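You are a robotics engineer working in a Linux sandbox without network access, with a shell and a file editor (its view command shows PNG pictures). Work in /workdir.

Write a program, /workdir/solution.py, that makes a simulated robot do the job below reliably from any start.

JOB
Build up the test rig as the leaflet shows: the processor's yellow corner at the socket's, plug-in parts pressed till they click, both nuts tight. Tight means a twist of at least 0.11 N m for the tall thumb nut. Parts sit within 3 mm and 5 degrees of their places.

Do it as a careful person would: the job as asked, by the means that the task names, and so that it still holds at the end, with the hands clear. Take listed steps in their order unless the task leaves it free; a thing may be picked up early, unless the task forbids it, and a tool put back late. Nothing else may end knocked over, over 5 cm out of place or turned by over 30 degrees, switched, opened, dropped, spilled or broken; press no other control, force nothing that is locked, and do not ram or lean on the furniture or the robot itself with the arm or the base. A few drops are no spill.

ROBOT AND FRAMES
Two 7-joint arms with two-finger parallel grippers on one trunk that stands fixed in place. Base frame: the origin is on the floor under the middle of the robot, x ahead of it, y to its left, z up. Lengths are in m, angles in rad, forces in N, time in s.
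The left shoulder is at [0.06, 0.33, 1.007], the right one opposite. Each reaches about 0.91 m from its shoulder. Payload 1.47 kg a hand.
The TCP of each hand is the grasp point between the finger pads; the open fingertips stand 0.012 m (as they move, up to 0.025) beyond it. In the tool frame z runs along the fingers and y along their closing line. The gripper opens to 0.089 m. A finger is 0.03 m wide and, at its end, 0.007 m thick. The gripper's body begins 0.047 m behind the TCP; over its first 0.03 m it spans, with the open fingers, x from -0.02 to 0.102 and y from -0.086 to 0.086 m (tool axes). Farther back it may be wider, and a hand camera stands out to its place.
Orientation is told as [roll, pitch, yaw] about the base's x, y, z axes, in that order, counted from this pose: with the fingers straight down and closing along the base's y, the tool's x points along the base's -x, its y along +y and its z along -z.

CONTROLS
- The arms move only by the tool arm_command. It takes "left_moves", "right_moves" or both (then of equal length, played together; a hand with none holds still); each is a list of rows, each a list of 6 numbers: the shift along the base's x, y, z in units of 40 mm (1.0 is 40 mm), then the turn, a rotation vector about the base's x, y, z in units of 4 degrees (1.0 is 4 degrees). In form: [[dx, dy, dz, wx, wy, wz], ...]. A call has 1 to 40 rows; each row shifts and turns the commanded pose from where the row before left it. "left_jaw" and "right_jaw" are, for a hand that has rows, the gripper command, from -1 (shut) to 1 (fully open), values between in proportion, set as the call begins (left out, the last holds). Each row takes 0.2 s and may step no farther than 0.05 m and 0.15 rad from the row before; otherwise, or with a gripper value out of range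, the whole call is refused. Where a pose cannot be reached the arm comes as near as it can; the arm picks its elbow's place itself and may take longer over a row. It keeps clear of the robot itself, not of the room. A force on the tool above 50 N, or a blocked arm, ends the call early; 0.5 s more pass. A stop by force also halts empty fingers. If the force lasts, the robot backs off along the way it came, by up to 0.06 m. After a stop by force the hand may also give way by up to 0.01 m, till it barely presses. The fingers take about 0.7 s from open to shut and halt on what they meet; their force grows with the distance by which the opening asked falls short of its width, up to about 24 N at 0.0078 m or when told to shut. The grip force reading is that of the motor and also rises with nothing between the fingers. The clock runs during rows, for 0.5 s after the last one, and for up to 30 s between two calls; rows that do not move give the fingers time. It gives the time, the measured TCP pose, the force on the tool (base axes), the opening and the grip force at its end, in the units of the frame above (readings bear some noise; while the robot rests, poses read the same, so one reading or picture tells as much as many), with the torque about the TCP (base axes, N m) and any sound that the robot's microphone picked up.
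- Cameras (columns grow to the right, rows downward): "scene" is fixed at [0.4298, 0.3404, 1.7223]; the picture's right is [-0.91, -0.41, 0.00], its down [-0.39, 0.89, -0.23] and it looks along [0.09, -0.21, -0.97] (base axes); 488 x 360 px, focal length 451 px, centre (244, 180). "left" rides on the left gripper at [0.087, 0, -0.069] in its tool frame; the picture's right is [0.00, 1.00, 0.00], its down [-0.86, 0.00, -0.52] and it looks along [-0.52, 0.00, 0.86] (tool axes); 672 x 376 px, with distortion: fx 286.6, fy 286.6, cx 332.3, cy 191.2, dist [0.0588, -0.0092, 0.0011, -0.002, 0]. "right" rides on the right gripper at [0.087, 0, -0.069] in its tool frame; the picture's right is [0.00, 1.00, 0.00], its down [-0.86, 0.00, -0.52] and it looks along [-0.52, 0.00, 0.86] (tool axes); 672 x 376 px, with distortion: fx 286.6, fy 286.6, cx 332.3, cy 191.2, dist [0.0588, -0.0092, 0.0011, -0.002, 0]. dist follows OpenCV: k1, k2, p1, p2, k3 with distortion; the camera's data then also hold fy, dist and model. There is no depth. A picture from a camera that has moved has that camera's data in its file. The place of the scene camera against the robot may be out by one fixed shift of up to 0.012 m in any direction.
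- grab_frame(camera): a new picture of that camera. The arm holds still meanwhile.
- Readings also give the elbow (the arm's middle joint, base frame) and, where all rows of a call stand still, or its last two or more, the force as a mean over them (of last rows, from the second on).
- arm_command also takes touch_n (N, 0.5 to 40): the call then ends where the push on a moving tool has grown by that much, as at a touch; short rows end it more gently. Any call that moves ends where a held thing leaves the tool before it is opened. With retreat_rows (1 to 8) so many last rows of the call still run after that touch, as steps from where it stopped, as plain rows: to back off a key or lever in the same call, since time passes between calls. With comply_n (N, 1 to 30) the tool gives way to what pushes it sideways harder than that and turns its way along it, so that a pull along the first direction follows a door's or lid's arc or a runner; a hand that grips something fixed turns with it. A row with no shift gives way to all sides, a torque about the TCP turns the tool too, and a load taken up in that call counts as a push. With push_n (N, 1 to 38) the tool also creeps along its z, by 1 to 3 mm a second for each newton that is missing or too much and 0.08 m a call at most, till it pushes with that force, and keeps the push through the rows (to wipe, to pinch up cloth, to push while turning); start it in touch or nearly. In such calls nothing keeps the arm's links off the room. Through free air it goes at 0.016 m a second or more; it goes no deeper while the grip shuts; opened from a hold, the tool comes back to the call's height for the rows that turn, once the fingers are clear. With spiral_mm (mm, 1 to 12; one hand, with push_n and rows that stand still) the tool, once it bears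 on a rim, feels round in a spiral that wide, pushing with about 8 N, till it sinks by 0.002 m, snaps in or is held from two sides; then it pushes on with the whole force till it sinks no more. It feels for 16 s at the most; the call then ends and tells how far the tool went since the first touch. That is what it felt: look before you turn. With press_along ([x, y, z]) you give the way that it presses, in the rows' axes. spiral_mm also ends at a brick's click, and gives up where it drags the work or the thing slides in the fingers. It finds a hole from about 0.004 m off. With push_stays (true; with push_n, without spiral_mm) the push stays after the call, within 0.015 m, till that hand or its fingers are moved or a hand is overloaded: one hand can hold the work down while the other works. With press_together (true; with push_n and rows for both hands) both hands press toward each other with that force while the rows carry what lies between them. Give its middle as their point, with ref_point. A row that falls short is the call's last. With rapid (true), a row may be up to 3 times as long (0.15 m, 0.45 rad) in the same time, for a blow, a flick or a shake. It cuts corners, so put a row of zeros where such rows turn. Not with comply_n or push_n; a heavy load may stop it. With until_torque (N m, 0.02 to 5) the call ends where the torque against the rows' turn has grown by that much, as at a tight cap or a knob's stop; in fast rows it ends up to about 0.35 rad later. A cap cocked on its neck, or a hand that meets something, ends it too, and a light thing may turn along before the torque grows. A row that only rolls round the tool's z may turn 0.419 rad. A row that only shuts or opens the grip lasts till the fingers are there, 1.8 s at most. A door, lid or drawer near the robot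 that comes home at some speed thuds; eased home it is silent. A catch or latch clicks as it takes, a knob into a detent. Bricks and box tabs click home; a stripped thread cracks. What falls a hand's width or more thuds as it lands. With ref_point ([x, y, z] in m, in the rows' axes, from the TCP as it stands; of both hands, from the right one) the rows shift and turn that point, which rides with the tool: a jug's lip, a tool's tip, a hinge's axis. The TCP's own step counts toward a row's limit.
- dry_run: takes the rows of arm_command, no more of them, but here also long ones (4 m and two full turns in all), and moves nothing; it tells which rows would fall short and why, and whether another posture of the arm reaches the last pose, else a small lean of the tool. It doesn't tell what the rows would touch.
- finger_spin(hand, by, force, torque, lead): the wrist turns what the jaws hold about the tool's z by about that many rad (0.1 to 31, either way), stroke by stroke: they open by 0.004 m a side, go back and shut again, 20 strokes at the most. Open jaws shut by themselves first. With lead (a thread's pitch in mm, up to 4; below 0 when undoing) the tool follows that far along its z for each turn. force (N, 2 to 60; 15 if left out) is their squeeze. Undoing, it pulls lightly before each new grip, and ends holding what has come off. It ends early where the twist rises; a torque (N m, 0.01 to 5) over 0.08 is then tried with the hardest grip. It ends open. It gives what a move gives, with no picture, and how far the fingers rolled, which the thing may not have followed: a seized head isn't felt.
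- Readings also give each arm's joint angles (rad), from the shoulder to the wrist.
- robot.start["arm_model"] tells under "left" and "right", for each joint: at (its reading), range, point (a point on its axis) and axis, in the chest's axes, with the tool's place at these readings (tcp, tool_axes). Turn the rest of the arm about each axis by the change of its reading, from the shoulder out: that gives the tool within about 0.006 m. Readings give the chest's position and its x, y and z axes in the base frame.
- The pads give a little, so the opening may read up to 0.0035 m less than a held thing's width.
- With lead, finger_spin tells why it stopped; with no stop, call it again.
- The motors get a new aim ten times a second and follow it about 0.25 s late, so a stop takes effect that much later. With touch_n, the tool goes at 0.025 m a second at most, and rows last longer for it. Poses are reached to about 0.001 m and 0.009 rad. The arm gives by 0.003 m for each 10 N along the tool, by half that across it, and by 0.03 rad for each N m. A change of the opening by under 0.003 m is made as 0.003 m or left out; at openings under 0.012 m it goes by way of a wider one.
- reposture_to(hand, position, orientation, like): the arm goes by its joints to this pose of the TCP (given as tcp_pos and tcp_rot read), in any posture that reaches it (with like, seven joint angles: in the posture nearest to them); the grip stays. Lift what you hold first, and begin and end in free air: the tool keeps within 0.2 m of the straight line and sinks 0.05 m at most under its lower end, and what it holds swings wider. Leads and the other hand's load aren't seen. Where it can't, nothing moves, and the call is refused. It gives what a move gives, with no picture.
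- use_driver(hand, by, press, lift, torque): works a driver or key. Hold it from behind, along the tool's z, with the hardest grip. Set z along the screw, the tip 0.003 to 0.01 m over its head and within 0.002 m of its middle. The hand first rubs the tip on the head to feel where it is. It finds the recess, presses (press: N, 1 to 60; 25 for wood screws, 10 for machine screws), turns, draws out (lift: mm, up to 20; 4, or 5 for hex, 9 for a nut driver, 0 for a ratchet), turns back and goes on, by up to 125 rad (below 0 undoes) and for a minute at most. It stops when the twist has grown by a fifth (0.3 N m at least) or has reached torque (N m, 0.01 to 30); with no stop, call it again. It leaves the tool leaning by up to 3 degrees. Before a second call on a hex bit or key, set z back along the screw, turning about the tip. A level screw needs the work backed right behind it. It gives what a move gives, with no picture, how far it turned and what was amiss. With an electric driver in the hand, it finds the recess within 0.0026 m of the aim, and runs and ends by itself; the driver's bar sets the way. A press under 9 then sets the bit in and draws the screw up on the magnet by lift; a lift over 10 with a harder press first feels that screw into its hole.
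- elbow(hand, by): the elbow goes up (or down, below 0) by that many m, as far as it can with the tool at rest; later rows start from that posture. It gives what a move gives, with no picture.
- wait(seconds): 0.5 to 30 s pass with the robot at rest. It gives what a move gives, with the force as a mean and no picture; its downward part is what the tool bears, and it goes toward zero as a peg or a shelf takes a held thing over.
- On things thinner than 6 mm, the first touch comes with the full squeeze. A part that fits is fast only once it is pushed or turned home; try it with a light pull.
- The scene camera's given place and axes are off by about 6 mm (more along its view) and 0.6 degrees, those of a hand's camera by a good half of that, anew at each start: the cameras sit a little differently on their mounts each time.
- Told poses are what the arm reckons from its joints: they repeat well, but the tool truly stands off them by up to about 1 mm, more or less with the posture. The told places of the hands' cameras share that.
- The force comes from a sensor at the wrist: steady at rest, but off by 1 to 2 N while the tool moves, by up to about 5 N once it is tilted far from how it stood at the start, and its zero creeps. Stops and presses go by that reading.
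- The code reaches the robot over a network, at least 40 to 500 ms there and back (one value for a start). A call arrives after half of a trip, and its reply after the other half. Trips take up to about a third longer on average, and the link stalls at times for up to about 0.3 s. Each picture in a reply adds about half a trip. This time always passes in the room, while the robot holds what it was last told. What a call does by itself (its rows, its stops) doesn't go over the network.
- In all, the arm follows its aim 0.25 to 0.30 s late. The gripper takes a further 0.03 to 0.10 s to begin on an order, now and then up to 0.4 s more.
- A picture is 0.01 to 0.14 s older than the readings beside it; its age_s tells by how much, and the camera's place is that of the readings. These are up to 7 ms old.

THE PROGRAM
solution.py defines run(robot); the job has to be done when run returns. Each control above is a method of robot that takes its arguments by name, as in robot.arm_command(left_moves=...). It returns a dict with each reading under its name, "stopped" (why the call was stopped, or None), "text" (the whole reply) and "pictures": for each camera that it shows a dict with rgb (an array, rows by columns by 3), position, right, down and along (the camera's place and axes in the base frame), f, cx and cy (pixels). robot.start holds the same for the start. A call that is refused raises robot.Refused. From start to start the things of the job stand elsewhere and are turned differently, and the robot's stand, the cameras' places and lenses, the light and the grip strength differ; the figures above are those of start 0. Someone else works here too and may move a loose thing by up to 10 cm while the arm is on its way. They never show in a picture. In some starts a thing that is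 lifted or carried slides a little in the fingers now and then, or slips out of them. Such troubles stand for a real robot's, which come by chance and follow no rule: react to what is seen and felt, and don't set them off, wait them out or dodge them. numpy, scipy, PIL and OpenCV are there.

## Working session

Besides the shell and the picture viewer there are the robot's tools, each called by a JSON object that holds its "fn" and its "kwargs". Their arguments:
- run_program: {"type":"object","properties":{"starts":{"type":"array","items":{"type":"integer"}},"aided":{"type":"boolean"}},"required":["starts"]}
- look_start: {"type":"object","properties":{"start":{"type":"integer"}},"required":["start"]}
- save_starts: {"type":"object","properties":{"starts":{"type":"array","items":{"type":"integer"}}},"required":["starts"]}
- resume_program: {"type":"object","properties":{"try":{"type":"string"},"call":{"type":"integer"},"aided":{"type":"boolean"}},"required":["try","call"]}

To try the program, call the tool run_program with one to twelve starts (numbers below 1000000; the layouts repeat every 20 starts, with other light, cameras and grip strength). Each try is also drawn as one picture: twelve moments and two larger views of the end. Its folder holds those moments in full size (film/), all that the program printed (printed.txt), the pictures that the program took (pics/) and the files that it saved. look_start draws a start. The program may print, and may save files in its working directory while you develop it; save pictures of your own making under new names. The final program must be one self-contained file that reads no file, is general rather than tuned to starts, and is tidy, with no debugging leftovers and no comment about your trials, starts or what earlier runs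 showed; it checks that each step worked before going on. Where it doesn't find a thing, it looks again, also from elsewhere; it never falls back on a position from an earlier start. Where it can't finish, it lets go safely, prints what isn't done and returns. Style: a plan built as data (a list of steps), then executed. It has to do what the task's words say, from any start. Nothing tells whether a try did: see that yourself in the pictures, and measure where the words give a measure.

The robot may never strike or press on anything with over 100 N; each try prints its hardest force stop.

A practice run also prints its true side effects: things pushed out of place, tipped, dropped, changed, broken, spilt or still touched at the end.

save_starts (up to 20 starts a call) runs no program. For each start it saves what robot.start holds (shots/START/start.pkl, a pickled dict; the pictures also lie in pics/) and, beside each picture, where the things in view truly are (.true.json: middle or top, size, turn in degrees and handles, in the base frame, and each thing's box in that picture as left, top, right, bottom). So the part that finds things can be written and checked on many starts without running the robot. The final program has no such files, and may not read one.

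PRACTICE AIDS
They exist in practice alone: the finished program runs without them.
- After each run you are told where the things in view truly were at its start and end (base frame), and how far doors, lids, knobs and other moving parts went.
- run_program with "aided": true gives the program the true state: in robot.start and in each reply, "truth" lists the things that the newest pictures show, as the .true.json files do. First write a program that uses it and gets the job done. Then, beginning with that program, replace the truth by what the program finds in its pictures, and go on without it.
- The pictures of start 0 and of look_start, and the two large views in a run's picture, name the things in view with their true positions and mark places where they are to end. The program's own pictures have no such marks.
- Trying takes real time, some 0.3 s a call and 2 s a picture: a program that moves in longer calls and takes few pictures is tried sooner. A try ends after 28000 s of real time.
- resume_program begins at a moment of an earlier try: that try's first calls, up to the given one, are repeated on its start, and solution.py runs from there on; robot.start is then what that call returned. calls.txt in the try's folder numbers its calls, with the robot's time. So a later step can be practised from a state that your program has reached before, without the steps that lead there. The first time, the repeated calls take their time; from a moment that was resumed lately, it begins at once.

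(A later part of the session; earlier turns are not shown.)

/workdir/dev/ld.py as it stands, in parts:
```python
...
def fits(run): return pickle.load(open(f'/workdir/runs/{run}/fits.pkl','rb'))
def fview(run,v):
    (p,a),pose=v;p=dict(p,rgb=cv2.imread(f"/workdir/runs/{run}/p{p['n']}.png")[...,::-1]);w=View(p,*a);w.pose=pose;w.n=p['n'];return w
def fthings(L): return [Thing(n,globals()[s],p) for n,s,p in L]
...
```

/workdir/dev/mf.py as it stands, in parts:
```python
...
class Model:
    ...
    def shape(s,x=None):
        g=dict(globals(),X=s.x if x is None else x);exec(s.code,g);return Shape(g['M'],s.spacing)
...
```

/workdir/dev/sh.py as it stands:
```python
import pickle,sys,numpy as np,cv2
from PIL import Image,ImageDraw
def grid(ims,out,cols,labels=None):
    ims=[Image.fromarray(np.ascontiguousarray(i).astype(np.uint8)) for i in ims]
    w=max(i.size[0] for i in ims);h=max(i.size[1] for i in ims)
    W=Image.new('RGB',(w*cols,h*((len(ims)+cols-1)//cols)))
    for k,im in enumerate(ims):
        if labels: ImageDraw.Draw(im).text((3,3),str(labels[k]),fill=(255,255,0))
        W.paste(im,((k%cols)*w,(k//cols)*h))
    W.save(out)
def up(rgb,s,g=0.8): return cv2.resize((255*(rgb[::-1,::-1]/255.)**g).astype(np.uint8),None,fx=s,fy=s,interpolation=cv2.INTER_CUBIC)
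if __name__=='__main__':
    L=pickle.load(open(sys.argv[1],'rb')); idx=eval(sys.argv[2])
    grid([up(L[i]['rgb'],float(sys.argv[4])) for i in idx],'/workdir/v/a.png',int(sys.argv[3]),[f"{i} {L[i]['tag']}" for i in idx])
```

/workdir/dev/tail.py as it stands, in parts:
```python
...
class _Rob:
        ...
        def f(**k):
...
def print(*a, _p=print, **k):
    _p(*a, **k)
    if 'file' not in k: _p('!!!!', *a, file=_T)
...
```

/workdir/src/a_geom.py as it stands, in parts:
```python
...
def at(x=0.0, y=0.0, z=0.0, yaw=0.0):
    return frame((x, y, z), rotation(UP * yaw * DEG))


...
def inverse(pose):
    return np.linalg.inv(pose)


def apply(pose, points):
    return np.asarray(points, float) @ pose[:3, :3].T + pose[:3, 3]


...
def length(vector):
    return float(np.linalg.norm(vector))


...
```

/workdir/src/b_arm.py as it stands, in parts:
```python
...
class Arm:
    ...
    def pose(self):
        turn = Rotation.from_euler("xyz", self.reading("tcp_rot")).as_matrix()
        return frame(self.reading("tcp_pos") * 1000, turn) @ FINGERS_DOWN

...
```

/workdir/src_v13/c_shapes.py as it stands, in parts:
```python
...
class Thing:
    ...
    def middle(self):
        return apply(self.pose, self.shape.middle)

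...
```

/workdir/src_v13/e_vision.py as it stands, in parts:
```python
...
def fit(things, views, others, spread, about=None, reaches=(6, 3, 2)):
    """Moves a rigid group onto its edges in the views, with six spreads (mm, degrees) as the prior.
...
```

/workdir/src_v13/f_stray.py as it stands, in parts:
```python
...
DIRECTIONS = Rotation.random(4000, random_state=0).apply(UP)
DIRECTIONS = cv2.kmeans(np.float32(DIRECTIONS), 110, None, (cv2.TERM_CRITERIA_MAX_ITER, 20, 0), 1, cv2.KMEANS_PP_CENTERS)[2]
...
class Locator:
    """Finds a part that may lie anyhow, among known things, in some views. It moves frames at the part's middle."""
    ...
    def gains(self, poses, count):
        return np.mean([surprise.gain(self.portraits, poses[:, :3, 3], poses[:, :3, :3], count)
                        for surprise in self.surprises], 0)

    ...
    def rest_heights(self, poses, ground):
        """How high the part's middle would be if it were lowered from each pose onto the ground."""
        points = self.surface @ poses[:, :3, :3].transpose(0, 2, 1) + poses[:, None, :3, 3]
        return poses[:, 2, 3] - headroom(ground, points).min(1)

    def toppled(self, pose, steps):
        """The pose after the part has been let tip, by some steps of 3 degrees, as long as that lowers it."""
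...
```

```bash
cd /workdir; cat src/j_work.py; cat dev/tail.py
```

```text
# ---------------------------------------------------------------- the work

ATTEMPTS = 14
NUT_TORQUE = 0.15  # N m
NUT_PITCH = 0.7
PLUG_FORCE = 20  # N
STUCK_WEIGHT = 2.3  # N; no part weighs as much


def grips(route):
    return max(0.5, route.width - max(4, route.width / 7)) < route.arm.opening < route.width + 2


def in_tool(part, route):
    """A part's pose in a hand that has just closed on it; the pads centre and align it."""
    off = untwist(inverse(route.arm.pose) @ part.pose @ route.grip)
    return twist(off * (1, 0, 1, 0, 1, 0)) @ inverse(route.grip)


def present_route(part):
    """The grip in which a part is held now."""
    arm = part.on
    return Route(0, inverse(part.in_tool), arm.opening, min(arm.opening + 8, FULL_OPENING), arm=arm)


class Builder(Bench):
    # ------------------------------------------------------------ planning

    def route_by_holds(self, step, part):
        """A route by the part's own holds, to the seat or into an upright stand, and the action that it ends with."""
        obstacles = [*self.besides(part), self.easel]
        if route := by_holds(part, step, self.arms, obstacles, to_seat(step, self.rig)):
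            return route, self.install
        if step.store == "table":
            return by_holds(part, step, self.arms, obstacles, to_table(part.shape, at(), self.free_spots())), self.set_down
        return None, None

    def route_to_seat(self, step, part, routes, arms):
        """The best of some pinches that leads to the seat, in one hand or by way of the other."""
        obstacles = [*self.besides(part), self.easel]
        route = by_pinches(part, routes, arms, obstacles, to_seat(step, self.rig))
        if cost_of(route) < 4:
            return route
        onward = seatings(part, step, [arm.other for arm in arms], self.rig, obstacles)
        return min(route, by_handover(part, routes, onward, obstacles, self.easel), key=cost_of)

    def route_to_table(self, step, part, routes, arms):
        """The best of some pinches that leads to a free spot, upright if it can be, else lying."""
        obstacles, spots = [*self.besides(part), self.easel], self.free_spots()
        restings = [frame(axes=levelled(part)[:3, :3]), *Locator.FACES[2:]]
        restings = [at()] + restings if step.stands else [resting for resting in restings if resting[2, 2] < 0.5]
        if isinstance(part.on, Arm):
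            restings.append(frame(axes=(FINGERS_DOWN @ part.in_tool)[:3, :3]))
        for resting in restings:
            if route := by_pinches(part, routes, arms, obstacles, to_table(part.shape, resting, spots)):
                return route
        return None

    def moves_for(self, step, part):
        """The moves, as (action, route), that bring a part to its seat or at least to a better place on the table."""
        held, route = isinstance(part.on, Arm), None
        if not held and len(part.misses) < 2:
            route, last = self.route_by_holds(step, part)
        if not route and (held or len(part.misses) < 5):
            choice = ([present_route(part)], [part.on]) if held else (pinches(part, step, self.besides(part)), self.arms)
            route, last = self.route_to_seat(step, part, *choice) if part.setbacks < 3 else None, self.install
            if not route:
                route, last = self.route_to_table(step, part, *choice), self.set_down
        if not route and part.on is None:
            if route := shove(part, self.arms, [*self.besides(part), self.easel]):
                return [(self.push_aside, route)]
            part.lost, part.misses = True, ()
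            raise Trouble("it offers no grip")
        if not route:
            raise Impasse("there is no way to move it")
        moves = [(self.hand_over, route), (last, route.onward)] if route.onward else [(last, route)]
        return moves if held else [(self.take, route), *moves]

    # ------------------------------------------------------------ taking

    def sight(self, part, arm, wide=False):
        """Refines the pose of a part that is about to be taken. One in a pocket sits where the pocket is."""
        view = self.look(arm)
        if part.stray:
            self.follow(part, view)
            return
        self.track(self.base_of(part), view, wide)
        if part.on is not None:
            tilt = 2 if part.on.shape is HOLDER else 0.05
            seen = fit([part], [view], self.besides(part), (0.7, 0.7, 0.05, tilt, tilt, 1), part.pose, reaches=(7, 4, 2))
            if seen.quality < 0.3:
                part.on, part.lost, part.stray = None, True, True
                raise Trouble("it is not in its place")
            if part.on.shape is not HOLDER:
                seen.move([part])
        elif part.pose[2, 2] < 0.9:
            turn = at(*part.middle) @ turned(z=180) @ at(*-part.middle)
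            as_is, about = [fit(moved([part], motion), [view], self.besides(part), (2, 2, 0.3, 0.01, 0.01, 3), reaches=(4, 2))
                            for motion in (np.eye(4), turn)]
            if about.quality > as_is.quality + 0.03:
                part.pose = about.motion @ turn @ part.pose

    def follow(self, part, view):
        """Refines the place and heading of a stray part by one more view, unless the fingers hide it."""
        others = self.besides(part)
        if len(Edges(view, part, others, 2).points) < 65:
            return
        part.views = [*part.views, view]
        fit([part], part.views, others, (2, 2, 2, 0.01, 0.01, 4), reaches=(4, 2)).move([part])
        seen = fit([part], [view], others, (1.5, 1.5, 0.2, 0.01, 0.01, 1.5), reaches=(5, 2))
        if seen.quality < 0.25:
            part.lost = True
            raise Trouble("it is not where it was")
        seen.move([part])

    def take(self, step, part, route):
        arm, planned, tool = route.arm, Thing(part.name, part.shape, part.pose), part.pose @ route.grip
        back = unit(UP - tool[2, 1] * tool[:3, 1])  # upward, along the pads
        over = (part.vertices @ back).max() - (fingers(tool, 20)[0].vertices @ back).min()
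        self.travel(arm, overhead(arm, shifted(tool, back * (over + 15))))
        arm.grip(route.opening)
        for height in (over + 15, over + 4, 0):
            self.sight(part, arm, wide=height > 0)
            if length(part.middle - planned.middle) > 8 or angle_between(part.pose, planned.pose) > 12:
                raise Trouble("it lies otherwise than planned")
            try:
                if height:
                    arm.approach(shifted(part.pose @ route.grip, back * height), back)
                else:
                    self.reach_down(part.pose @ route.grip, route, back)
                    self.lift(part, route, back)
            except Trouble:
                part.misses, part.lost = (*part.misses, route.grip), part.stray
                arm.grip(route.opening)
                arm.move(shifted(arm.pose, back * (over + 15)), 10)
                self.take_stock()
                raise

    @staticmethod
    def reach_down(tool, route, back):
        """Brings the open fingers round a part; for a thin one they find the ground by touch."""
        arm = route.arm
        if route.grounded:
            advance = max(0, finger_reach(route.width) - finger_reach(route.opening))
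            short = arm.feel(shifted(tool, 3 * back), back=back) + 3
            if short < 4.5:
                short = arm.feel(shifted(tool, -(2.5 + advance) * back), 2, 1, back) - 2.5
                arm.move(shifted(arm.aim, (advance + 0.1) * back))
        else:
            short = arm.feel(tool, back=back)
        note("short", short)
        if short > 2.5 + route.grounded:
            raise Trouble("the fingers met something on the way to it")

    @staticmethod
    def lift(part, route, back):
        arm, unloaded = route.arm, route.arm.reading("force")
        arm.grip(0)
        if not grips(route):
            raise Trouble("the fingers did not close on it")
        held, down = in_tool(part, route), arm.pose
        arm.move(shifted(down, 9 * back), 3)
        note("lifted", arm.reading("force") - unloaded)
        if unloaded[2] - arm.reading("force")[2] > STUCK_WEIGHT:
            arm.feel(down, back=back)
            raise Trouble("it did not come up")
        part.on, part.in_tool, part.stray, part.views = arm, held, False, ()

    def push_aside(self, step, part, route):
        arm, tool, way = route.arm, part.pose @ route.grip, gap(part.pose, route.target)[0]
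        self.travel(arm, overhead(arm, tool))
        arm.grip(0)
        self.sight(part, arm, wide=True)
        tool, part.lost, part.stray, part.misses = part.pose @ route.grip, True, True, ()
        arm.approach(raised(tool, 4))
        arm.feel(raised(tool, -2), 2, 1)
        arm.move(raised(arm.pose, 0.8))
        short = arm.feel(shifted(arm.aim, way), 4, back=-unit(way))
        note("pushed", length(way) - short)
        arm.move(shifted(arm.pose, -5 * unit(way) + 2 * UP))
        part.pose = shifted(part.pose, way - short * unit(way))

    # ------------------------------------------------------------ from hand to hand

    def bring(self, part, target):
        self.travel(part.on, overhead(part.on, target @ inverse(part.in_tool), [Thing(part.name, part.shape, target)]))
        self.in_hand(part.on)

    @staticmethod
    def come_near(arm, goal):
        """Brings the idle arm in from its own side, ending with a straight move."""
        aside = shifted(goal, (0, 90 * arm.outward, 0))
        arm.swing_to(aside if arm.reaches(aside) else goal)
        arm.move(goal)

    def measure(self, part, views):
        """Finds how a part sits in the fingers from the other hand's views, and puts it where that hand sees it."""
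        arm, own = part.on, self.look(part.on)
        hand, tips = fingers(arm.pose, arm.opening), arm.pose @ at(z=finger_reach(arm.opening) - 6)
        seen = fit(hand[:2], views, [part, *hand[2:]], (1.5, 1.5, 1.5, 0.2, 0.2, 0.2), tips, reaches=(5, 3, 2))
        seen.move([part, own, *hand, *own.fingers])
        tool, tips, results = seen.motion @ arm.pose, seen.motion @ tips, []
        for shift, turn in ((0, 0), (5, 0), (0, -12), (0, 12), (0, -28), (0, 28)):
            motion = tips @ at(z=shift) @ turned(y=turn) @ inverse(tips)
            seen = fit(moved([part], motion), [*views, own], hand, (3, 1, 3, 3, 8, 3), tips, reaches=(7, 4, 2))
            results.append((seen.quality - 0.03 * bool(shift or turn), seen.motion @ motion @ part.pose))
        quality, pose = max(results, key=lambda result: result[0])
        note("measured", quality, _d(untwist(inverse(tips) @ pose @ inverse(part.pose) @ tips)))
        if quality < 0.35:
            raise Trouble("it does not sit in the fingers as it should")
        part.pose, part.in_tool = pose, inverse(tool) @ pose

    def inspect(self, part):
        """Shows a held part to the other hand's camera, in case it has slid in the fingers."""
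        arm, viewer, views = part.on, part.on.other, []
        self.travel(arm, at(430, 0, MEETING_HEIGHT) @ turned(x=-90 * arm.outward) @ FINGERS_DOWN)
        self.in_hand(arm)
        viewer.grip(FULL_OPENING)
        for tilt in (90, 35):
            tool = turned(x=-tilt * viewer.outward) @ tool_pose((0, 0, 0), 90 * viewer.outward)
            ray = (tool @ CAMERA_MOUNT)[:3, :3] @ (0, -0.2, 1) * (150 + 0.45 * length(part.shape.high - part.shape.low))
            tool = shifted(tool, part.middle - ray - (tool @ CAMERA_MOUNT)[:3, 3])
            viewer.move(tool) if views else self.come_near(viewer, tool)
            views.append(viewer.look())
        viewer.move(shifted(viewer.pose, (0, 100 * viewer.outward, 30)))
        self.measure(part, views)

    def hand_over(self, step, part, route):
        onward, taker, views = route.onward, route.onward.arm, []

        def room(offset):
            return Hands([replace(onward, grip=onward.grip @ offset)]).gaps(Hands([present_route(part)]))[0]

        self.bring(part, route.target)
        taker.grip(onward.opening)
        waiting = part.pose @ onward.grip @ at(z=-STANDOFF)
        self.come_near(taker, waiting)
        offsets = [at(yaw=50), at(yaw=-50), at(y=50), at(y=-50), at(x=-50), at(x=50)]
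        offsets = [offset for offset in offsets if taker.is_near(waiting @ offset) and room(at(z=-STANDOFF) @ offset) > 12]
        for offset in (*offsets[:2], at()):
            taker.move(waiting @ offset)
            views.append(taker.look())
        self.measure(part, views)
        note("room", room(at()))
        if room(at()) < 0:
            raise Trouble("the hands are in each other's way")
        tool = part.pose @ onward.grip
        try:
            taker.move(tool @ at(z=-45))
            if taker.feel(tool, back=-tool[:3, 2]) > 2.5:
                raise Trouble("the hands met")
            taker.grip(0)
            if not grips(onward):
                raise Trouble("the other hand did not get hold of it")
            part.on, part.in_tool = taker, in_tool(part, onward)
        finally:
            leaving = route if part.on is taker else onward
            leaving.arm.grip(leaving.opening)
            leaving.arm.move(leaving.arm.pose @ at(z=-STANDOFF), 12)

    # ------------------------------------------------------------ putting

    def let_go(self, part, opening, base):
        arm = part.on
        self.in_hand(arm)
        arm.grip(opening)
        part.on = base
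        arm.move(raised(arm.pose, 45), 15)

    def set_down(self, step, part, route):
        arm = part.on
        self.bring(part, route.target)
        goal = route.target @ inverse(part.in_tool)
        if arm.feel(raised(goal, 4)) > 8:
            self.take_stock()
            raise Trouble("the place on the table is not free")
        arm.feel(raised(goal, -4), 2, 1)
        self.let_go(part, route.release, None)
        if step.store == "table" and part.pose[2, 2] > 0.9:
            part.pose = levelled(part)
        else:
            part.lost = part.stray = True

    def install(self, step, part, route):
        arm, seat = part.on, frame(step.seat[:3, 3], (inverse(self.rig.pose) @ route.target)[:3, :3])

        def goal(height):
            return self.rig.pose @ raised(seat, height) @ inverse(part.in_tool)

        def height():
            return arm.pose[2, 3] - goal(0)[2, 3]

        self.bring(part, self.rig.pose @ seat)
        for room in (25, 10):
            self.track(self.rig, self.look(arm), wide=True)
            arm.approach(goal(step.lead_in + room))
        self.track(self.rig, self.look(arm))
        if arm.feel(goal(step.lead_in + 4)) < 1.5:
            arm.settle(goal(step.lead_in + 4), part.in_tool[:3, 3])
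        clicks = self.link.clicks
        arm.feel(goal(-3), 2.5, 1.5)
        note("touch", height(), arm.reading("force"))
        if step.fixing != "drop" and height() > step.lead_in - (3.2 if step.fixing == "screw" else 1.5):
            arm.push(8, spiral_mm=3)
            note("spiral", height())
        if step.fixing == "plug" and not self.press_home(arm, clicks):
            arm.move(raised(arm.pose, 25), 5)
            self.inspect(part)
            raise Trouble("it did not click home")
        tight = step.fixing != "screw" or self.tighten(arm)
        note("pressed", height())
        self.let_go(part, route.release, self.rig)
        part.pose = self.rig.pose @ seat
        if not (tight and self.is_seated(step, part, arm)):
            part.on, part.lost, part.stray = None, True, True
            raise Trouble("it is not in its seat")

    def press_home(self, arm, clicks):
        for attempt in range(3):
            if self.link.clicks > clicks:
                break
            if attempt:
                arm.wiggle()
                note("wiggled")
            arm.push(PLUG_FORCE + 2 * attempt)
        arm.push(1.5, (STILL,) * 5)
        return self.link.clicks > clicks

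    def tighten(self, arm):
        for _ in range(4):
            stopped = self.link.call("finger_spin", hand=arm.side, by=31, force=15, torque=NUT_TORQUE, lead=NUT_PITCH)["stopped"]
            arm.aim = arm.pose
            if stopped:
                return "torque asked" in stopped
        return False

    def is_seated(self, step, part, arm):
        """Whether a part is seen in its seat. One that has not clicked is looked at from two more sides."""
        views = [self.look(arm)]
        self.track(self.rig, views[0])
        if step.fixing == "plug" and fit([part], views, self.besides(part), (0.7, 0.7, 1.5, 2, 2, 2)).quality > 0.3:
            return True
        yaw = heading(arm.pose @ FINGERS_DOWN)
        views += self.look_round(arm, part.middle[:2], (yaw + 120, yaw - 120))
        seen = fit([part], views, self.besides(part), (2, 2, 2, 4, 4, 4), reaches=(7, 4, 2))
        note("seated", seen.quality, _d(seen.change))
        return seen.quality > 0.35 and length(seen.change[:3]) < 2.2 and length(seen.change[3:5]) < 3.5 * DEG

    # ------------------------------------------------------------ the steps

    def update(self, step, part):
        """Makes sure that it is known where the rig and a part are."""
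        if isinstance(part.on, Arm):
            part.on.grip(0)
            self.in_hand(part.on)
            if part.on.opening < 0.5:
                part.on, part.lost, part.stray = None, True, True
        if not isinstance(part.on, Arm):
            part.setbacks = 0
        for base in (self.rig, self.base_of(part)):
            if base.lost and not base.stray and not self.find_again(base):
                if base is not part:
                    raise Trouble(f"the {base.name} cannot be found")
                part.stray = True
        if part.lost:
            self.locate(part)
            if step.store == "table" and np.abs(part.vertices - apply(levelled(part), part.shape.vertices)).max() < 2:
                part.pose, part.stray = levelled(part), False

    def carry_out(self, step):
        part = self.parts[step.name]
        for _ in range(ATTEMPTS):
            try:
                self.update(step, part)
                for action, route in self.moves_for(step, part):
                    action(step, part, route)
            except Trouble as trouble:
                print(f"{step.name}: {trouble}")
                part.setbacks += 1
            if part.on is self.rig:
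                return
        raise Impasse(f"{ATTEMPTS} attempts failed")

    def withdraw(self, step):
        """Lays the step's part down if it is still held, and takes both hands away."""
        part = self.parts[step.name]
        if isinstance(part.on, Arm):
            arm, held = part.on, present_route(part)
            if route := self.route_to_table(step, part, [held], [arm]):
                self.bring(part, route.target)
            arm.feel(raised(arm.pose, TABLE_Z - arm.pose[2, 3]), step=10)
            self.let_go(part, held.opening, None)
        for arm in self.arms:
            self.park(arm)


def run(robot):
    builder, step = Builder(robot), PLAN[0]
    try:
        builder.get_bearings()
        for step in PLAN:
            builder.carry_out(step)
    except (Trouble, Impasse) as reason:
        undone = [later.name for later in PLAN if builder.parts[later.name].on is not builder.rig]
        print(f"Stopped at the {step.name}: {reason}. Not done: {', '.join(undone)}.")
    try:
        builder.withdraw(step)
    except Trouble as trouble:
        print(f"The hands could not be taken away: {trouble}.")


# ======== dev tail
import pickle as _pk, time as _tm, sys as _sys, os as _os, traceback as _tb
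np.set_printoptions(suppress=True, precision=2, linewidth=200)
_T = open('trace.txt', 'w', buffering=1); _N = [0, 0]; _B = [None]; _FITS = []; _Q = [0]
def note(*a): print('   *', *[round(x, 2) if isinstance(x, float) else x for x in a], file=_T)
def _d(six): return np.r_[six[:3], six[3:] / DEG]
class _Rob:
    def __init__(s, r): s.r = r; s.start = r.start; s.Refused = r.Refused
    def __getattr__(s, n):
        if n.startswith('__') or n == 'r': raise AttributeError(n)
        def f(**k):
            try: rep = getattr(s.r, n)(**k)
            except s.r.Refused as e:
                print('REFUSED', n, e, file=_T); raise
            _N[0] += 1
            if n == 'grab_frame':
                _N[1] += 1; p = rep['pictures'][k['camera']]; p['n'] = _N[0]
                cv2.imwrite(f'p{_N[0]}.png', p['rgb'][..., ::-1], [cv2.IMWRITE_PNG_COMPRESSION, 1])
                print(_N[0], 'pic', k['camera'], *[(t['centre'], t.get('yaw'), t.get('tilt')) for t in rep.get('truth', []) if _B[0] and _B[0] in t['name']], file=_T); return rep
            h = k.get('hand') or ('left' if 'left_moves' in k else 'right')
            o = {a: (round(b, 2) if isinstance(b, float) else b) for a, b in k.items() if not a.endswith('moves') and a not in ('hand', 'position', 'orientation', 'like', 'press_along')}
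            extra = ' | '.join(l for l in rep['text'].split('\n') if not l.startswith(('time', 'left_', 'right_', 'chest', 'left joints', 'right joints', 'stops so')) and l.strip())
            print(_N[0], f"{rep['time']:.0f}s", n[:4], h[0], o or '', np.array(rep[h + '_tcp_pos']) * 1000, 'F', np.array(rep[h + '_force']), 'w', round(rep[h + '_width'] * 1000, 1), extra[:400], file=_T)
            return rep
        return f
_vi = View.__init__
def _vinit(s, picture, *a):
    _vi(s, picture, *a); s.meta = ({k: v for k, v in picture.items() if k != 'rgb'}, a)
View.__init__ = _vinit
_fit = fit
def fit(things, views, others, spread, about=None, reaches=(6, 3, 2)):
    t = _tm.process_time(); r = _fit(things, views, others, spread, about, reaches)
    who = _sys._getframe(1).f_code.co_name
    if who != 'search' and not _Q[0]:
        sh = {id(v): k for k, v in globals().items() if isinstance(v, Shape)}
        _FITS.append(dict(who=who, things=[(x.name, sh[id(x.shape)], x.pose) for x in things], others=[(x.name, sh[id(x.shape)], x.pose) for x in others], views=[(v.meta, v.pose) for v in views], spread=spread, about=about, reaches=reaches, motion=r.motion))
        print(f'     fit#{len(_FITS) - 1} {who} {things[0].name} q{r.quality:.2f} n{r.count}', _d(r.change), f'{_tm.process_time() - t:.1f}s', file=_T)
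    return r
_search = search
def search(things, *a, **k):
    r = _search(things, *a, **k); print('     search', things[0].name, round(r[0], 2), r[1] is not None and (r[1][:2, 3], round(heading(r[1]))), file=_T); return r
_mf = Builder.moves_for
def _moves(s, step, part):
    t = _tm.process_time(); M = _mf(s, step, part)
    print('     route', *[a.__name__ for a, r in M], *[(r.arm.side[0], round(r.cost, 1), 'w%.1f/%.1f' % (r.width, r.opening), 'g' * int(r.grounded), 'slant', round(np.arccos(-(part.pose @ r.grip)[2, 2].clip(-1, 1)) / DEG), round(np.arccos(-(r.target @ r.grip)[2, 2].clip(-1, 1)) / DEG), r.grip[:3, 3].round(), r.grip[:3, 2].round(1)) for r in (M[0][1], M[0][1].onward) if r], f'{_tm.process_time() - t:.1f}s', file=_T); return M
Builder.moves_for = _moves
_lf = Locator.find
def _lfind(s, last):
    t = _tm.process_time(); _Q[0] = 1
    try: r = _lf(s, last)
    finally: _Q[0] = 0
    sh = {id(v): k for k, v in globals().items() if isinstance(v, Shape)}
    _FITS.append(dict(who='locate', things=[('part', sh[id(s.shape)], r.pose)], others=[(x.name, sh[id(x.shape)], x.pose) for x in s.others], views=[(v.meta, v.pose) for v in s.views], last=last, corner=s.corner, motion=np.eye(4)))
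    print(f'     * locate#{len(_FITS) - 1} q{r.quality:.2f} s{r.score:.0f}', apply(r.pose, s.shape.middle), 'tilt', round(np.arccos(r.pose[2, 2].clip(-1, 1)) / DEG), f'{_tm.process_time() - t:.1f}s', file=_T); return r
Locator.find = _lfind
_cal = calibrate
def calibrate(arm, *a):
    _cal(arm, *a); note('mount', arm.side, _d(untwist(inverse(CAMERA_MOUNT) @ arm.mount)))
class _P(_pk.Pickler):
    def persistent_id(s, o):
        if isinstance(o, Shape): return next(k for k, v in globals().items() if v is o)
        if isinstance(o, _Rob): return 'ROBOT'
        if isinstance(o, type) and globals().get(o.__name__) is o: return o.__name__
class _U(_pk.Unpickler):
    def persistent_load(s, k): return globals()[k]
def _save(b, name):
    for t in b.things: t.views = ()
    keep = [(v, v.image) for v in b.overviews]
    for v, im in keep: v.image = im.astype(np.float16)
    rep = b.link.reply; b.link.reply = {k: v for k, v in rep.items() if k != 'pictures'}
    with open(name, 'wb') as f: _P(f).dump((b, _N[0]))
    b.link.reply = rep
    for v, im in keep: v.image = im
_co = Builder.carry_out
def _carry(s, step):
    k = [x.name for x in PLAN].index(step.name)
    if k < _FROM: return True
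    if k >= _UNTIL: raise Impasse('until')
    if k == 0: note('easel', s.easel.pose[:2, 3], heading(s.easel.pose), 'rig', s.rig.pose[:2, 3], [a.balance for a in s.arms], [k for k in s.link.reply if not k.startswith(('left', 'right'))])
    _B[0] = dict(processor='test processor', cooler='processor cooler').get(step.name, step.name.replace('first ', '').replace('second ', ''))
    print(f'==== {k} {step.name} (call {_N[0]})', file=_T); _save(s, f'state{k}.pkl'); return _co(s, step)
Builder.carry_out = _carry
_run = run; _FROM = 0; _UNTIL = int('@UNTIL@'); _STATE = '@STATE@'
def print(*a, _p=print, **k):
    _p(*a, **k)
    if 'file' not in k: _p('!!!!', *a, file=_T)
def run(robot):
    global ROBOT, _FROM
    ROBOT = _Rob(robot)
    if _STATE:
        b, _N[0] = _U(open(_STATE, 'rb')).load(); _FROM = int(_STATE.split('state')[-1][:-4])
        for v in b.overviews: v.image = v.image.astype(np.float32)
        b.arms[0].other, b.arms[1].other = b.arms[::-1]; b.table_corner = b.rig.middle[:2] - (225, 310)
        Builder.__init__ = lambda s, r: s.__dict__.update(b.__dict__); Builder.get_bearings = lambda s: None
    try: _run(ROBOT)
    except Exception: print(_tb.format_exc()[-900:])
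    finally: _pk.dump(_FITS, open('fits.pkl', 'wb')); print('cpu', round(_tm.process_time()))
```

```bash
cd /workdir; cp -r src src_v14; cat dev/lf.py; cat dev/ld.py; cat dev/ed.py; cat s2.sh tr.sh mkdrop.sh; cat dev/drop.py; ls runs | tail -30
```

```text
import os;os.environ['OMP_NUM_THREADS']='1';os.environ['OPENBLAS_NUM_THREADS']='1'
exec(open('/workdir/dev/ld.py').read())
import time,multiprocessing as mp
cv2.setNumThreads(1)
def job(a):
    run,k=a.split('#');run=run.replace(':','_start');f=fits(run)[int(k)];V=[fview(run,v) for v in f['views']];T=fthings(f['things'])[0];O=fthings(f['others']);t=time.time()
    r=Locator(T.shape,V,O,f['corner']).find(f['last']);N=Thing('p',T.shape,r.pose)
    return f"{a} q{r.quality:.2f} s{r.score:.0f} {N.middle} tilt {np.arccos(r.pose[2,2].clip(-1,1))/DEG:.0f} moved {length(N.middle-T.middle):.1f} {angle_between(N.pose,T.pose):.0f} {time.time()-t:.0f}s",[crop(v,N.middle,length(T.shape.high-T.shape.low)*0.5+8,200,[N]*i,O) for v in best_views(V,N.middle,1) for i in (0,1)]
if __name__=='__main__':
    with mp.Pool(2) as P: o=P.map(job,sys.argv[1:],1)
    for l,_ in o: print(l)
    show([i for _,I in o for i in I],min(8,2*len(o)))
import glob,pickle,sys
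for f in sorted(glob.glob('/workdir/src/[a-z]_*.py')): exec(compile(open(f).read(),f,'exec'))
from sh import grid,up
np.set_printoptions(suppress=True,precision=2,linewidth=170)
def data5():
    L=pickle.load(open('/workdir/runs/005_start11/log.pkl','rb'));V=[]
    M={h:pickle.load(open(f'/workdir/dev/mount_{h}.pkl','rb')) for h in('left','right')};k={'left':0,'right':0}
    for p in L:
        h=p['hand'];d=M[h][0]
        if p['tag']=='rig': d=M[h][1][k[h]];k[h]+=1
        v=View(p,p['tool'],p['opening'],CAMERA_MOUNT@twist(np.r_[d[:3],d[3:]/1000]),np.array([1.06,1.02,1.005] if h=='left' else [1.04,1.037,1.05]));v.tag=p['tag'];v.tool=p['tool'];v.opening=p['opening'];v.hand=h;v.fingers=fingers(p["tool"],p["opening"]);V.append(v)
    return V
def ortho(V,T,xs,ys,z,s,gridmm=10):
    X,Y=np.meshgrid(np.arange(xs[1],xs[0],-s),np.arange(ys[1],ys[0],-s),indexing='ij')
    P=apply(T,np.stack([X,Y,np.full_like(X,z)],-1));st=[]
    for v in V:
        px=v.project(P);im=cv2.remap(v.image,px.astype(np.float32),None,cv2.INTER_CUBIC);im[~v.inside(px)]=np.nan
        im[(px[...,1]>235)&(np.abs(np.abs(px[...,0]-332)-130)<50)]=np.nan;st.append(im)
    import warnings;warnings.simplefilter('ignore')
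    im=np.nan_to_num(np.nanmedian(st,0));im=np.ascontiguousarray((255*np.clip(im/255,0,1)**0.65).astype(np.uint8))
    for x in range(int(np.ceil(xs[0]/gridmm))*gridmm,int(xs[1])+1,gridmm):
        r=int(round((xs[1]-x)/s));cv2.putText(im,str(x),(0,r-2),0,0.4,(255,255,0),1)
        for y in range(int(np.ceil(ys[0]/gridmm))*gridmm,int(ys[1])+1,gridmm):
            c=int(round((ys[1]-y)/s));cv2.circle(im,(c,r),1,(255,0,255),-1);cv2.putText(im,str(y),(c-10,10),0,0.4,(255,255,0),1)
    return im
def crops(V,c,r,n=6,size=330,g=0.65):
    out=[]
    for k,v in enumerate(V):
        p=v.project(np.array(c,float));d=length(v.pose[:3,3]-c);q=r/d*v.focal*1.15
        if not v.inside(p,q*0.4) or (p[1]>245 and abs(abs(p[0]-332)-140)<55): continue
        M=np.array([[-size/2/q,0,size/2+p[0]*size/2/q],[0,-size/2/q,size/2+p[1]*size/2/q]])
        im=cv2.warpAffine((255*(v.image/255)**g).astype(np.uint8),M,(size,size),flags=cv2.INTER_CUBIC)
        cv2.putText(im,str(k),(3,14),0,0.5,(255,255,0),1);out.append((d,im))
    out.sort(key=lambda t:t[0]);out=[o[1] for o in out[:n]]
    return out+[np.zeros((size,size,3))]*(n-len(out))
def world5():
    TP=at(379.5,183.3,740,2.31);TT=at(275,-206.8,740)
    L=[('rig',RIG,at(380.5,-30.3,740,-3.22)),('holder',HOLDER,TP),('tray',TRAY,TT),('long',LONG_SINK,at(409.46,-288.7,746,5.5)@turned(y=90)),('square',SQUARE_SINK,at(538.14,-195.5,740,-4.6)),
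    ('cpu',PROCESSOR,TT@at(0,0,18)),('cooler',COOLER,at(359.6,-214.1,740,1.33)),('nut',NUT,at(254.7,-257.6,748)),('nut2',NUT,at(293,-293.7,748)),('fan',FAN,at(475.4,-222.2,740,11.45)),
    ('m1',MEMORY,TP@at(-20,0,8)),('m2',MEMORY,TP@at(22,0,8)),('beeper',BEEPER,TP@at(-120,43,8)),('start',STARTER,TP@at(-120,-37,8)),('display',DISPLAY,TP@at(-70.2,43,8)@turned(y=-1.5)),('clock',CLOCK,TP@at(-70.2,-37,8)@turned(y=-1)),
    ('gfx',GRAPHICS,TP@at(120,6,8)@turned(y=-1.8)),('net',NETWORK,TP@at(68.2,38,8)@turned(y=-2)),('flash',FLASH,TP@at(68.2,-47,8)@turned(y=-1.7))]
    return [Thing(*l) for l in L]
def fits(run): return pickle.load(open(f'/workdir/runs/{run}/fits.pkl','rb'))
def fview(run,v):
    (p,a),pose=v;p=dict(p,rgb=cv2.imread(f"/workdir/runs/{run}/p{p['n']}.png")[...,::-1]);w=View(p,*a);w.pose=pose;w.n=p['n'];return w
def fthings(L): return [Thing(n,globals()[s],p) for n,s,p in L]
def crop(v,c,r,size=400,things=(),others=(),g=0.7,col=(0,255,255)):
    p=v.project(np.array(c,float));d=length(v.pose[:3,3]-c);q=r/d*v.focal;k=size/2/q
    M=np.array([[k,0,size/2-p[0]*k],[0,k,size/2-p[1]*k]])
    im=cv2.warpAffine((255*np.clip(v.image/255,0,1)**g).astype(np.uint8),M,(size,size),flags=cv2.INTER_CUBIC)
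    for t in things:
        e=Edges(v,t,[o for o in (*things,*others) if o is not t],2)
        if len(e.points):
            for x in e.pixels@M[:,:2].T+M[:,2]: cv2.circle(im,tuple(int(round(a)) for a in x),1,col,-1)
    cv2.putText(im,str(getattr(v,'n','')),(3,14),0,0.5,(255,255,0),1);return im
def show(ims,cols,name='/workdir/v/o.png'):
    ims=list(ims)+[np.zeros_like(ims[0])]*(-len(ims)%cols)
    cv2.imwrite(name,np.vstack([np.hstack(ims[i:i+cols]) for i in range(0,len(ims),cols)])[...,::-1])
def fshow(run,ks,r=40,size=330,both=True):
    F=fits(run);out=[]
    for k in ks:
        f=F[k];v=fview(run,f['views'][0]);T=moved(fthings(f['things']),f['motion'])
        if both: out.append(crop(v,T[0].middle,r,size))
        out.append(crop(v,T[0].middle,r,size,T,fthings(f['others'])))
    return out
class _U(pickle.Unpickler):
    def persistent_load(s,k): return globals().get(k)
def state(run,k):
    b=_U(open(f'/workdir/runs/{run}/state{k}.pkl','rb')).load()[0]
    for v in b.overviews: v.image=v.image.astype(np.float32)
    b.arms[0].other,b.arms[1].other=b.arms[::-1]
    for a in b.arms: a.kinematics.other_shoulder=a.kinematics.shoulder[:2]*(1,-1)+(20,70*a.outward)
    return b
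def spotmap(b):
    seen,cov=mosaic(b.overviews,0);sh=sharpened(seen)
    im=np.clip(128+seen*200,0,255).astype(np.uint8);im2=np.clip(128+sh*600,0,255).astype(np.uint8)
    for c,p in b.free_spots(): cv2.circle(im,tuple(int(a) for a in ((p-AREA[0])/CELL)[::-1]),16,(255,0,0),1)
    return np.ascontiguousarray(im[::-1,::-1]),np.ascontiguousarray(im2[::-1,::-1])
def cases(run): return pickle.load(open(f'/workdir/runs/{run}/cases.pkl','rb'))
def truth_of(c):
    st=PLAN[c['step']];name=dict(processor='test processor',cooler='processor cooler').get(st.name,st.name.replace('first ','').replace('second ',''))
    m=[t for t in c.get('truth',[]) if name in t['name']]
    if len(m)>1:
        k=[t for t in fthings(c['things']) if t.shape is st.shape]
        if k: m=[max(m,key=lambda t:length(np.array(t['centre'])*1000-k[0].middle))]
    p=apply(c['last'],st.shape.middle)
    return min(m,key=lambda t:length(np.array(t['centre'])[:2]*1000-p[:2])) if m else None
def allcases(pat='011'):
    import os
    for d in sorted(glob.glob(f'/workdir/runs/{pat}*/cases.pkl')):
        run=d.split('/')[-2]
        for c in cases(run):
            if 'views' in c: yield run,c
def sub(f,*pairs):
    f='/workdir/'+f;s=open(f).read()
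    for a,b in zip(pairs[::2],pairs[1::2]):
        assert s.count(a)==1,(f,s.count(a),a);s=s.replace(a,b)
    open(f,'w').write(s)
def between(f,a,b,new):
    f='/workdir/'+f;s=open(f).read();i=s.index(a);j=s.index(b,i+1) if b else len(s)
    open(f,'w').write(s[:i]+new+s[j:])
#!/bin/bash
# s2.sh run [from to]: recovery summary
./tr.sh $1 ${2:-0} ${3:-99} '====|!!!!|route|\* (locate|short|measured|room|touch|spiral|pressed|seated|wiggled|pushed)|thud|crack|REFUSED' 190 | sed -E 's/array//g; s/ \* //; s/ \[[-0-9. ]+\]$/&/; s/(touch [-0-9.]+) .*/\1/; s/.*(heard: [a-z, ]*).*/\1/' | awk '/^(====| route|!!!!|locate)/{printf "\n%s", $0; next}{printf " | %s", $0}'; echo
#!/bin/bash
# tr.sh run from to [grep]
sed -n "/==== $2 /,/==== $3 /p" /workdir/runs/$1/trace.txt | sed -E 's/ (left|right) joints allow[^|]*//; s/np.float64//g; s/ +/ /g; s/\[ /[/g; s/ [0-9.]+s$//; s/the force on the tool changed.*/TOUCH/' | grep -E "${4:-.}" | cut -c1-${5:-200}
#!/bin/bash
# mkdrop.sh 'python expression in start giving the steps (k: with drop, 100+k: without)'
cd /workdir; ./mk.sh > /dev/null; python - "$1" <<'E'
import sys
open('/workdir/solution.py','a').write(open('/workdir/dev/drop.py').read().replace('@STEPS@',sys.argv[1]))
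E
python -m py_compile solution.py && wc -l solution.py

# ======== dev: deliberate drops, to practise the recovery
import re as _re
_DROP = [None]
_bring = Bench.travel
def _dbring(b, part, target, _b=Builder.bring):
    if _DROP[0] is None: return _b(b, part, target)
    rng, _DROP[0] = _DROP[0], None; arm = part.on; b.rise(arm)
    f = rng.choice([0, rng.uniform(0.05, 0.8)], p=[0.5, 0.5])
    end = carried(target @ inverse(part.in_tool), [Thing('p', part.shape, target)]); start = arm.pose
    if f and arm.reaches(end):
        mid = arm.kinematics.forward(arm.reading('joint angles') * (1 - f) + f * arm.kinematics.posture(end))[0]
        mid = raised(mid, start[2, 3] - mid[2, 3])
        if arm.reaches(mid): b.travel(arm, mid)
    else: arm.move(raised(start, -rng.uniform(10, 50)))
    way = (end[:3, 3] - start[:3, 3]) if f else UP
    arm.command(rows_between(arm.pose, shifted(arm.pose, 30 * unit(way)), 8), **{f'{arm.side}_jaw': float(np.clip(2 * (arm.opening + 22) / FULL_OPENING - 1, -1, 1))}); arm.aim = arm.pose
    if rng.uniform() < 0.2: part.misses = (at(999, 999, 999),) * 5
    raise Trouble('DELIBERATE DROP')
Builder.bring = _dbring
def _run(robot):
    b = Builder(robot); b.get_bearings()
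    start = int(_re.search(r'start(\d+)', _os.getcwd()).group(1)); rng = np.random.default_rng(start)
    for k in @STEPS@:
        step = PLAN[abs(k) % 100]; _DROP[0] = rng if 0 <= k < 100 else None
        try: b.carry_out(step)
        except (Trouble, Impasse) as t:
            print('FAILED', step.name, t)
            try: b.withdraw(step)
            except Trouble as t: print('withdraw', t)
        finally: _pk.dump(_FITS, open('fits.pkl', 'wb'))
    b.withdraw(step)
015_start7
016_start4
017_start24
017_start25
017_start26
017_start27
017_start28
017_start29
017_start30
017_start31
017_start32
017_start33
017_start34
017_start35
018_start26
019_start26
020_start11
021_start11
022_start36
022_start37
022_start38
022_start39
022_start40
022_start41
022_start42
022_start43
022_start44
022_start45
022_start46
022_start51
```

```bash
cd /workdir; ./tr.sh 022_start44 13 14 '!!!!|locate|route|left the|heard' 220 | head -70
```

```text
 route take install ('l', (0.8), 'w12.6/26.6', '', 'slant', 0, 0, array([-6., -1., 60.]), array([0., 0., -1.]))
457 1082s arm_ l [762.3 307.7 894.4] F [-0.8 0.4 0.1] w 0.0 stopped in row 4 (left hand): the held thing left the tool; the commanded pose is now the measured one
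!!!! graphics card: it slipped out of the fingers
 * locate#176 q0.19 s-168 [763.5 306.5 869.49] tilt 8
 * locate#177 q0.00 s15566 [764.19 300.82 777.25] tilt 7
 * locate#178 q0.13 s-205 [674.61 454.47 867.76] tilt 17
 * locate#179 q0.25 s-153 [671.7 68.91 881.99] tilt 124
 * locate#180 q0.00 s2887 [707.92 453.01 756.19] tilt 126
 * locate#181 q0.82 s37579 [684.6 486.37 771.19] tilt 104
 * locate#198 q0.00 s1662 [751.03 540.17 735.31] tilt 89
 * locate#199 q0.22 s-179 [465.76 72.02 872.44] tilt 4
 * locate#200 q0.55 s7143 [889.17 77.35 781.26] tilt 131
 * locate#217 q0.55 s7225 [888.64 76.74 781.68] tilt 131
!!!! graphics card: it offers no grip
 * locate#218 q0.00 s-175 [605.22 30.79 794.41] tilt 99
 * locate#219 q0.85 s477877 [761.15 303.03 782.54] tilt 3
 * locate#236 q0.74 s679567 [763.08 304.4 783.6 ] tilt 179
 route take hand_over install ('l', (6.3), 'w1.6/11.6', '', 'slant', 0, 90, array([0., -8., -14.]), array([-0., -0., 1.])) ('r', (1.9), 'w12.6/22.6', '', 'slant', 160, 20, array([-6., -6., 64.]), array([0. , 0.3, -0.9]))
!!!! graphics card: it did not click home
 route install ('r', (1.9), 'w12.8/20.8', '', 'slant', 90, 20, array([-5., -10., 63.]), array([-0. , 0.3, -0.9]))
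621 1583s arm_ r [688.1 84.7 847. ] F [-0.3 0.7 -0.4] w 1.6 stopped in row 6 (right hand): the held thing left the tool; the commanded pose is now the measured one
!!!! graphics card: it slipped out of the fingers
 route install ('r', (2.6), 'w1.6/9.6', '', 'slant', 20, 20, array([-5., -10., 63.]), array([-0. , 0.3, -0.9]))
!!!! graphics card: the hand met something
 route set_down ('r', (10.9), 'w1.6/9.6', '', 'slant', 20, 50, array([-5., -10., 63.]), array([-0. , 0.3, -0.9]))
 * locate#265 q0.00 s22099 [408.9 -0.05 748.27] tilt 92
 * locate#266 q0.00 s-118 [476. 57.74 801.56] tilt 85
 * locate#267 q0.00 s1010 [424.16 16.11 732.12] tilt 49
 * locate#268 q0.17 s-269 [665.94 71.06 828.47] tilt 90
 * locate#269 q0.58 s14589 [894.56 108.22 780.7 ] tilt 117
 * locate#286 q0.59 s15568 [894.79 108.39 780.57] tilt 117
!!!! graphics card: it offers no grip
 * locate#287 q0.00 s-305 [668.08 72.48 776.07] tilt 94
 * locate#288 q0.00 s1779 [750.58 426.5 750.74] tilt 115
 * locate#289 q0.43 s1049 [901.93 90.1 808.69] tilt 93
 * locate#306 q0.74 s11016 [907.11 57.12 811.67] tilt 106
 route take hand_over install ('l', (10.3), 'w7.7/17.7', '', 'slant', 48, 93, array([19., 40., -4.]), array([-0.9, -0.1, 0.4])) ('r', (1.9), 'w12.6/22.6', '', 'slant', 91, 20, array([-6., -6., 64.]), array([0. , 0.3, -0.
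!!!! graphics card: it is not where it was
 * locate#309 q0.00 s-326 [648.55 55.71 804.62] tilt 130
 * locate#310 q0.57 s11894 [890.62 93.22 785.6 ] tilt 134
 * locate#327 q0.59 s12781 [891.8 92.81 783.66] tilt 133
!!!! graphics card: it offers no grip
 * locate#328 q0.00 s1061 [605.4 90.56 755.57] tilt 95
 * locate#329 q0.00 s938 [751.02 431.93 735.27] tilt 93
 * locate#330 q0.50 s12053 [923.36 69.61 774.03] tilt 174
 * locate#347 q0.52 s5694 [920.51 69.87 779.06] tilt 163
 route take hand_over install ('l', (8.9), 'w12.7/22.6', '', 'slant', 39, 99, array([-5., 47., -7.]), array([0. , -0.5, 0.9])) ('r', (1.9), 'w12.6/22.6', '', 'slant', 151, 20, array([-6., -6., 64.]), array([0. , 0.3, -0.
!!!! graphics card: it is not where it was
 * locate#350 q0.00 s-61 [572.14 16.33 807.18] tilt 73
 * locate#351 q0.52 s6392 [933.63 102.83 772.51] tilt 119
 * locate#368 q0.51 s6484 [933.61 102.86 772.46] tilt 118
!!!! graphics card: it offers no grip
 * locate#369 q0.00 s-236 [670.95 64.9 773.83] tilt 130
 * locate#370 q0.00 s1311 [712.63 472.7 742.62] tilt 90
 * locate#371 q0.00 s434 [910.35 105.35 758.88] tilt 128
 * locate#372 q0.07 s-344 [674.86 458.76 771.1 ] tilt 108
 * locate#373 q0.53 s370042 [413.38 2.05 750.64] tilt 91
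 * locate#388 q0.00 s27696 [408.84 -0.37 748.79] tilt 92
 * locate#389 q0.54 s15928 [702.28 454.69 758.6 ] tilt 116
 * locate#406 q0.00 s1493 [707.85 504.61 725.96] tilt 62
 * locate#407 q0.00 s1147 [424.7 16.69 731.2 ] tilt 49
 * locate#408 q0.77 s13424 [706.18 460.91 754.97] tilt 112
 * locate#425 q0.00 s-167603 [707.72 477.42 725.81] tilt 62
!!!! Stopped at the graphics card: it cannot be found. Not done: graphics card, network card, flash drive.
!!!! cpu 770
```

```bash
cd /workdir; ls runs/022_start44 | grep -v '^p[0-9]' ; ls runs/022_start44/film; cat dev/x9.py
```

```text
calls.txt
film
film.png
fits.pkl
pics
printed.txt
solution.py
state0.pkl
state1.pkl
state10.pkl
state11.pkl
state12.pkl
state13.pkl
state2.pkl
state3.pkl
state4.pkl
state5.pkl
state6.pkl
state7.pkl
state8.pkl
state9.pkl
trace.txt
00_0s.png
01_44s.png
02_129s.png
03_185s.png
04_262s.png
05_485s.png
06_860s.png
07_1184s.png
08_1462s.png
09_1706s.png
10_2129s.png
11_2408s.png
exec(open('/workdir/dev/ld.py').read())
run='022_start44';F=fits(run)
def rep(L,pose,tag):
    part = Thing("part", L.shape, pose);seen = fit([part], L.views, L.others, (3, 3, 3, 8, 8, 8), reaches=(6, 3, 2));p=seen.motion@pose@at(*L.shape.middle)
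    dips,sinks=(L.rest_heights(p[None],g)[0]-p[2,3] for g in (L.narrowed,L.solid));pts=apply(p,L.surface);k=headroom(L.solid,pts).argmin()
    print(tag,p[:3,3],round(seen.quality,2),seen.count,'gain',L.gains(p[None],240)[0].round(),'hover',(p[2,3]-L.toppled(p,6)[2,3]).round(1),'dips',dips.round(1),'sinks',sinks.round(1),pts[k])
for k in (177,236,265,373):
    f=F[k];V=[fview(run,v) for v in f['views']];T=fthings(f['things'])[0];O=fthings(f['others']);L=Locator(T.shape,V,O,f['corner'])
    print(k,len(V));rep(L,T.pose,'found')
    if k<240: rep(L,[o for o in O if o.name=='holder'][0].pose@PLAN[13].stored,'stored')
print([(o.name,o.middle[:2]) for o in O if o.name in('rig','tray','holder')])
```

View /workdir/start0/pics/000_scene.png

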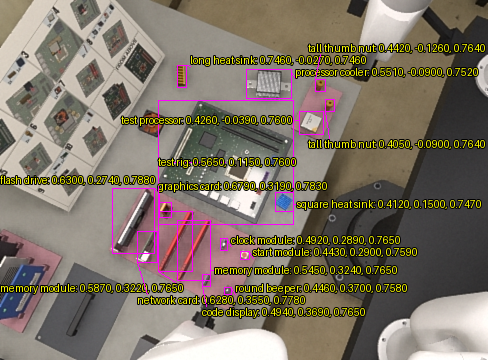

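```bash
cd /workdir; cat > dev/y1.py <<'E'
import os;os.environ['OMP_NUM_THREADS']='1';os.environ['OPENBLAS_NUM_THREADS']='1'
exec(open('/workdir/dev/ld.py').read())
import multiprocessing as mp
cv2.setNumThreads(1)
def job(a):
    run,k=a;f=fits(run)[k]
    try: V=[fview(run,v) for v in f['views']]
    except Exception as e: return None
    T=fthings(f['things'])[0];O=fthings(f['others'])
    rig=[o for o in O if o.name=='rig'][0]
    L=Locator(T.shape,V,O,f.get('corner',rig.middle[:2]-(225,310)))
    seen=fit([T],V,O,(0.1,0.1,0.1,0.1,0.1,0.1),reaches=(2,));p=T.pose@at(*T.shape.middle)
    dips,sinks=(L.rest_heights(p[None],g)[0]-p[2,3] for g in (L.narrowed,L.solid))
    g=L.gains(p[None],240)[0]
    area=np.mean([np.maximum(L.portraits.weights[(((inverse(p)@v.pose)[:3,3])@DIRECTIONS.T).argmax()],0).sum() for v in V])
    sh=[k for k,v in globals().items() if v is T.shape][0]
    return dict(run=run,k=k,sh=sh,q=seen.quality,n=seen.count,g=g,area=area,hover=p[2,3]-L.toppled(p,6)[2,3],dips=dips,sinks=sinks,mid=p[:3,3],rel=p[:2,3]-rig.middle[:2],nv=len(V),last=length(apply(f['last'],T.shape.middle)[:2]-p[:2,3]))
if __name__=='__main__':
    J=[]
    for d in sorted(glob.glob('/workdir/runs/0*/fits.pkl')):
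        run=d.split('/')[-2]
        if int(run[:3])<12: continue
        try: J+=[(run,k) for k,f in enumerate(fits(run)) if f['who']=='locate']
        except Exception as e: print(run,e)
    print(len(J))
    with mp.Pool(2) as P: R=[r for r in P.map(job,J,1) if r]
    pickle.dump(R,open('/workdir/dev/locstats.pkl','wb'))
E
time PYTHONPATH=dev python dev/y1.py
```

```text
Traceback (most recent call last):
  File "/workdir/dev/y1.py", line 2, in <module>
    exec(open('/workdir/dev/ld.py').read())
    ~~~~^^^^^^^^^^^^^^^^^^^^^^^^^^^^^^^^^^^
  File "<string>", line 2, in <module>
  File "/workdir/src/a_geom.py", line 7, in <module>
    import cv2
ModuleNotFoundError: No module named 'cv2'

real	0m0.061s
user	0m0.052s
sys	0m0.008s
```

```bash
cd /workdir; echo $PYTHONPATH; time python dev/y1.py
```

```text
264
real	2m50.791s
user	5m14.494s
sys	0m21.058s
```

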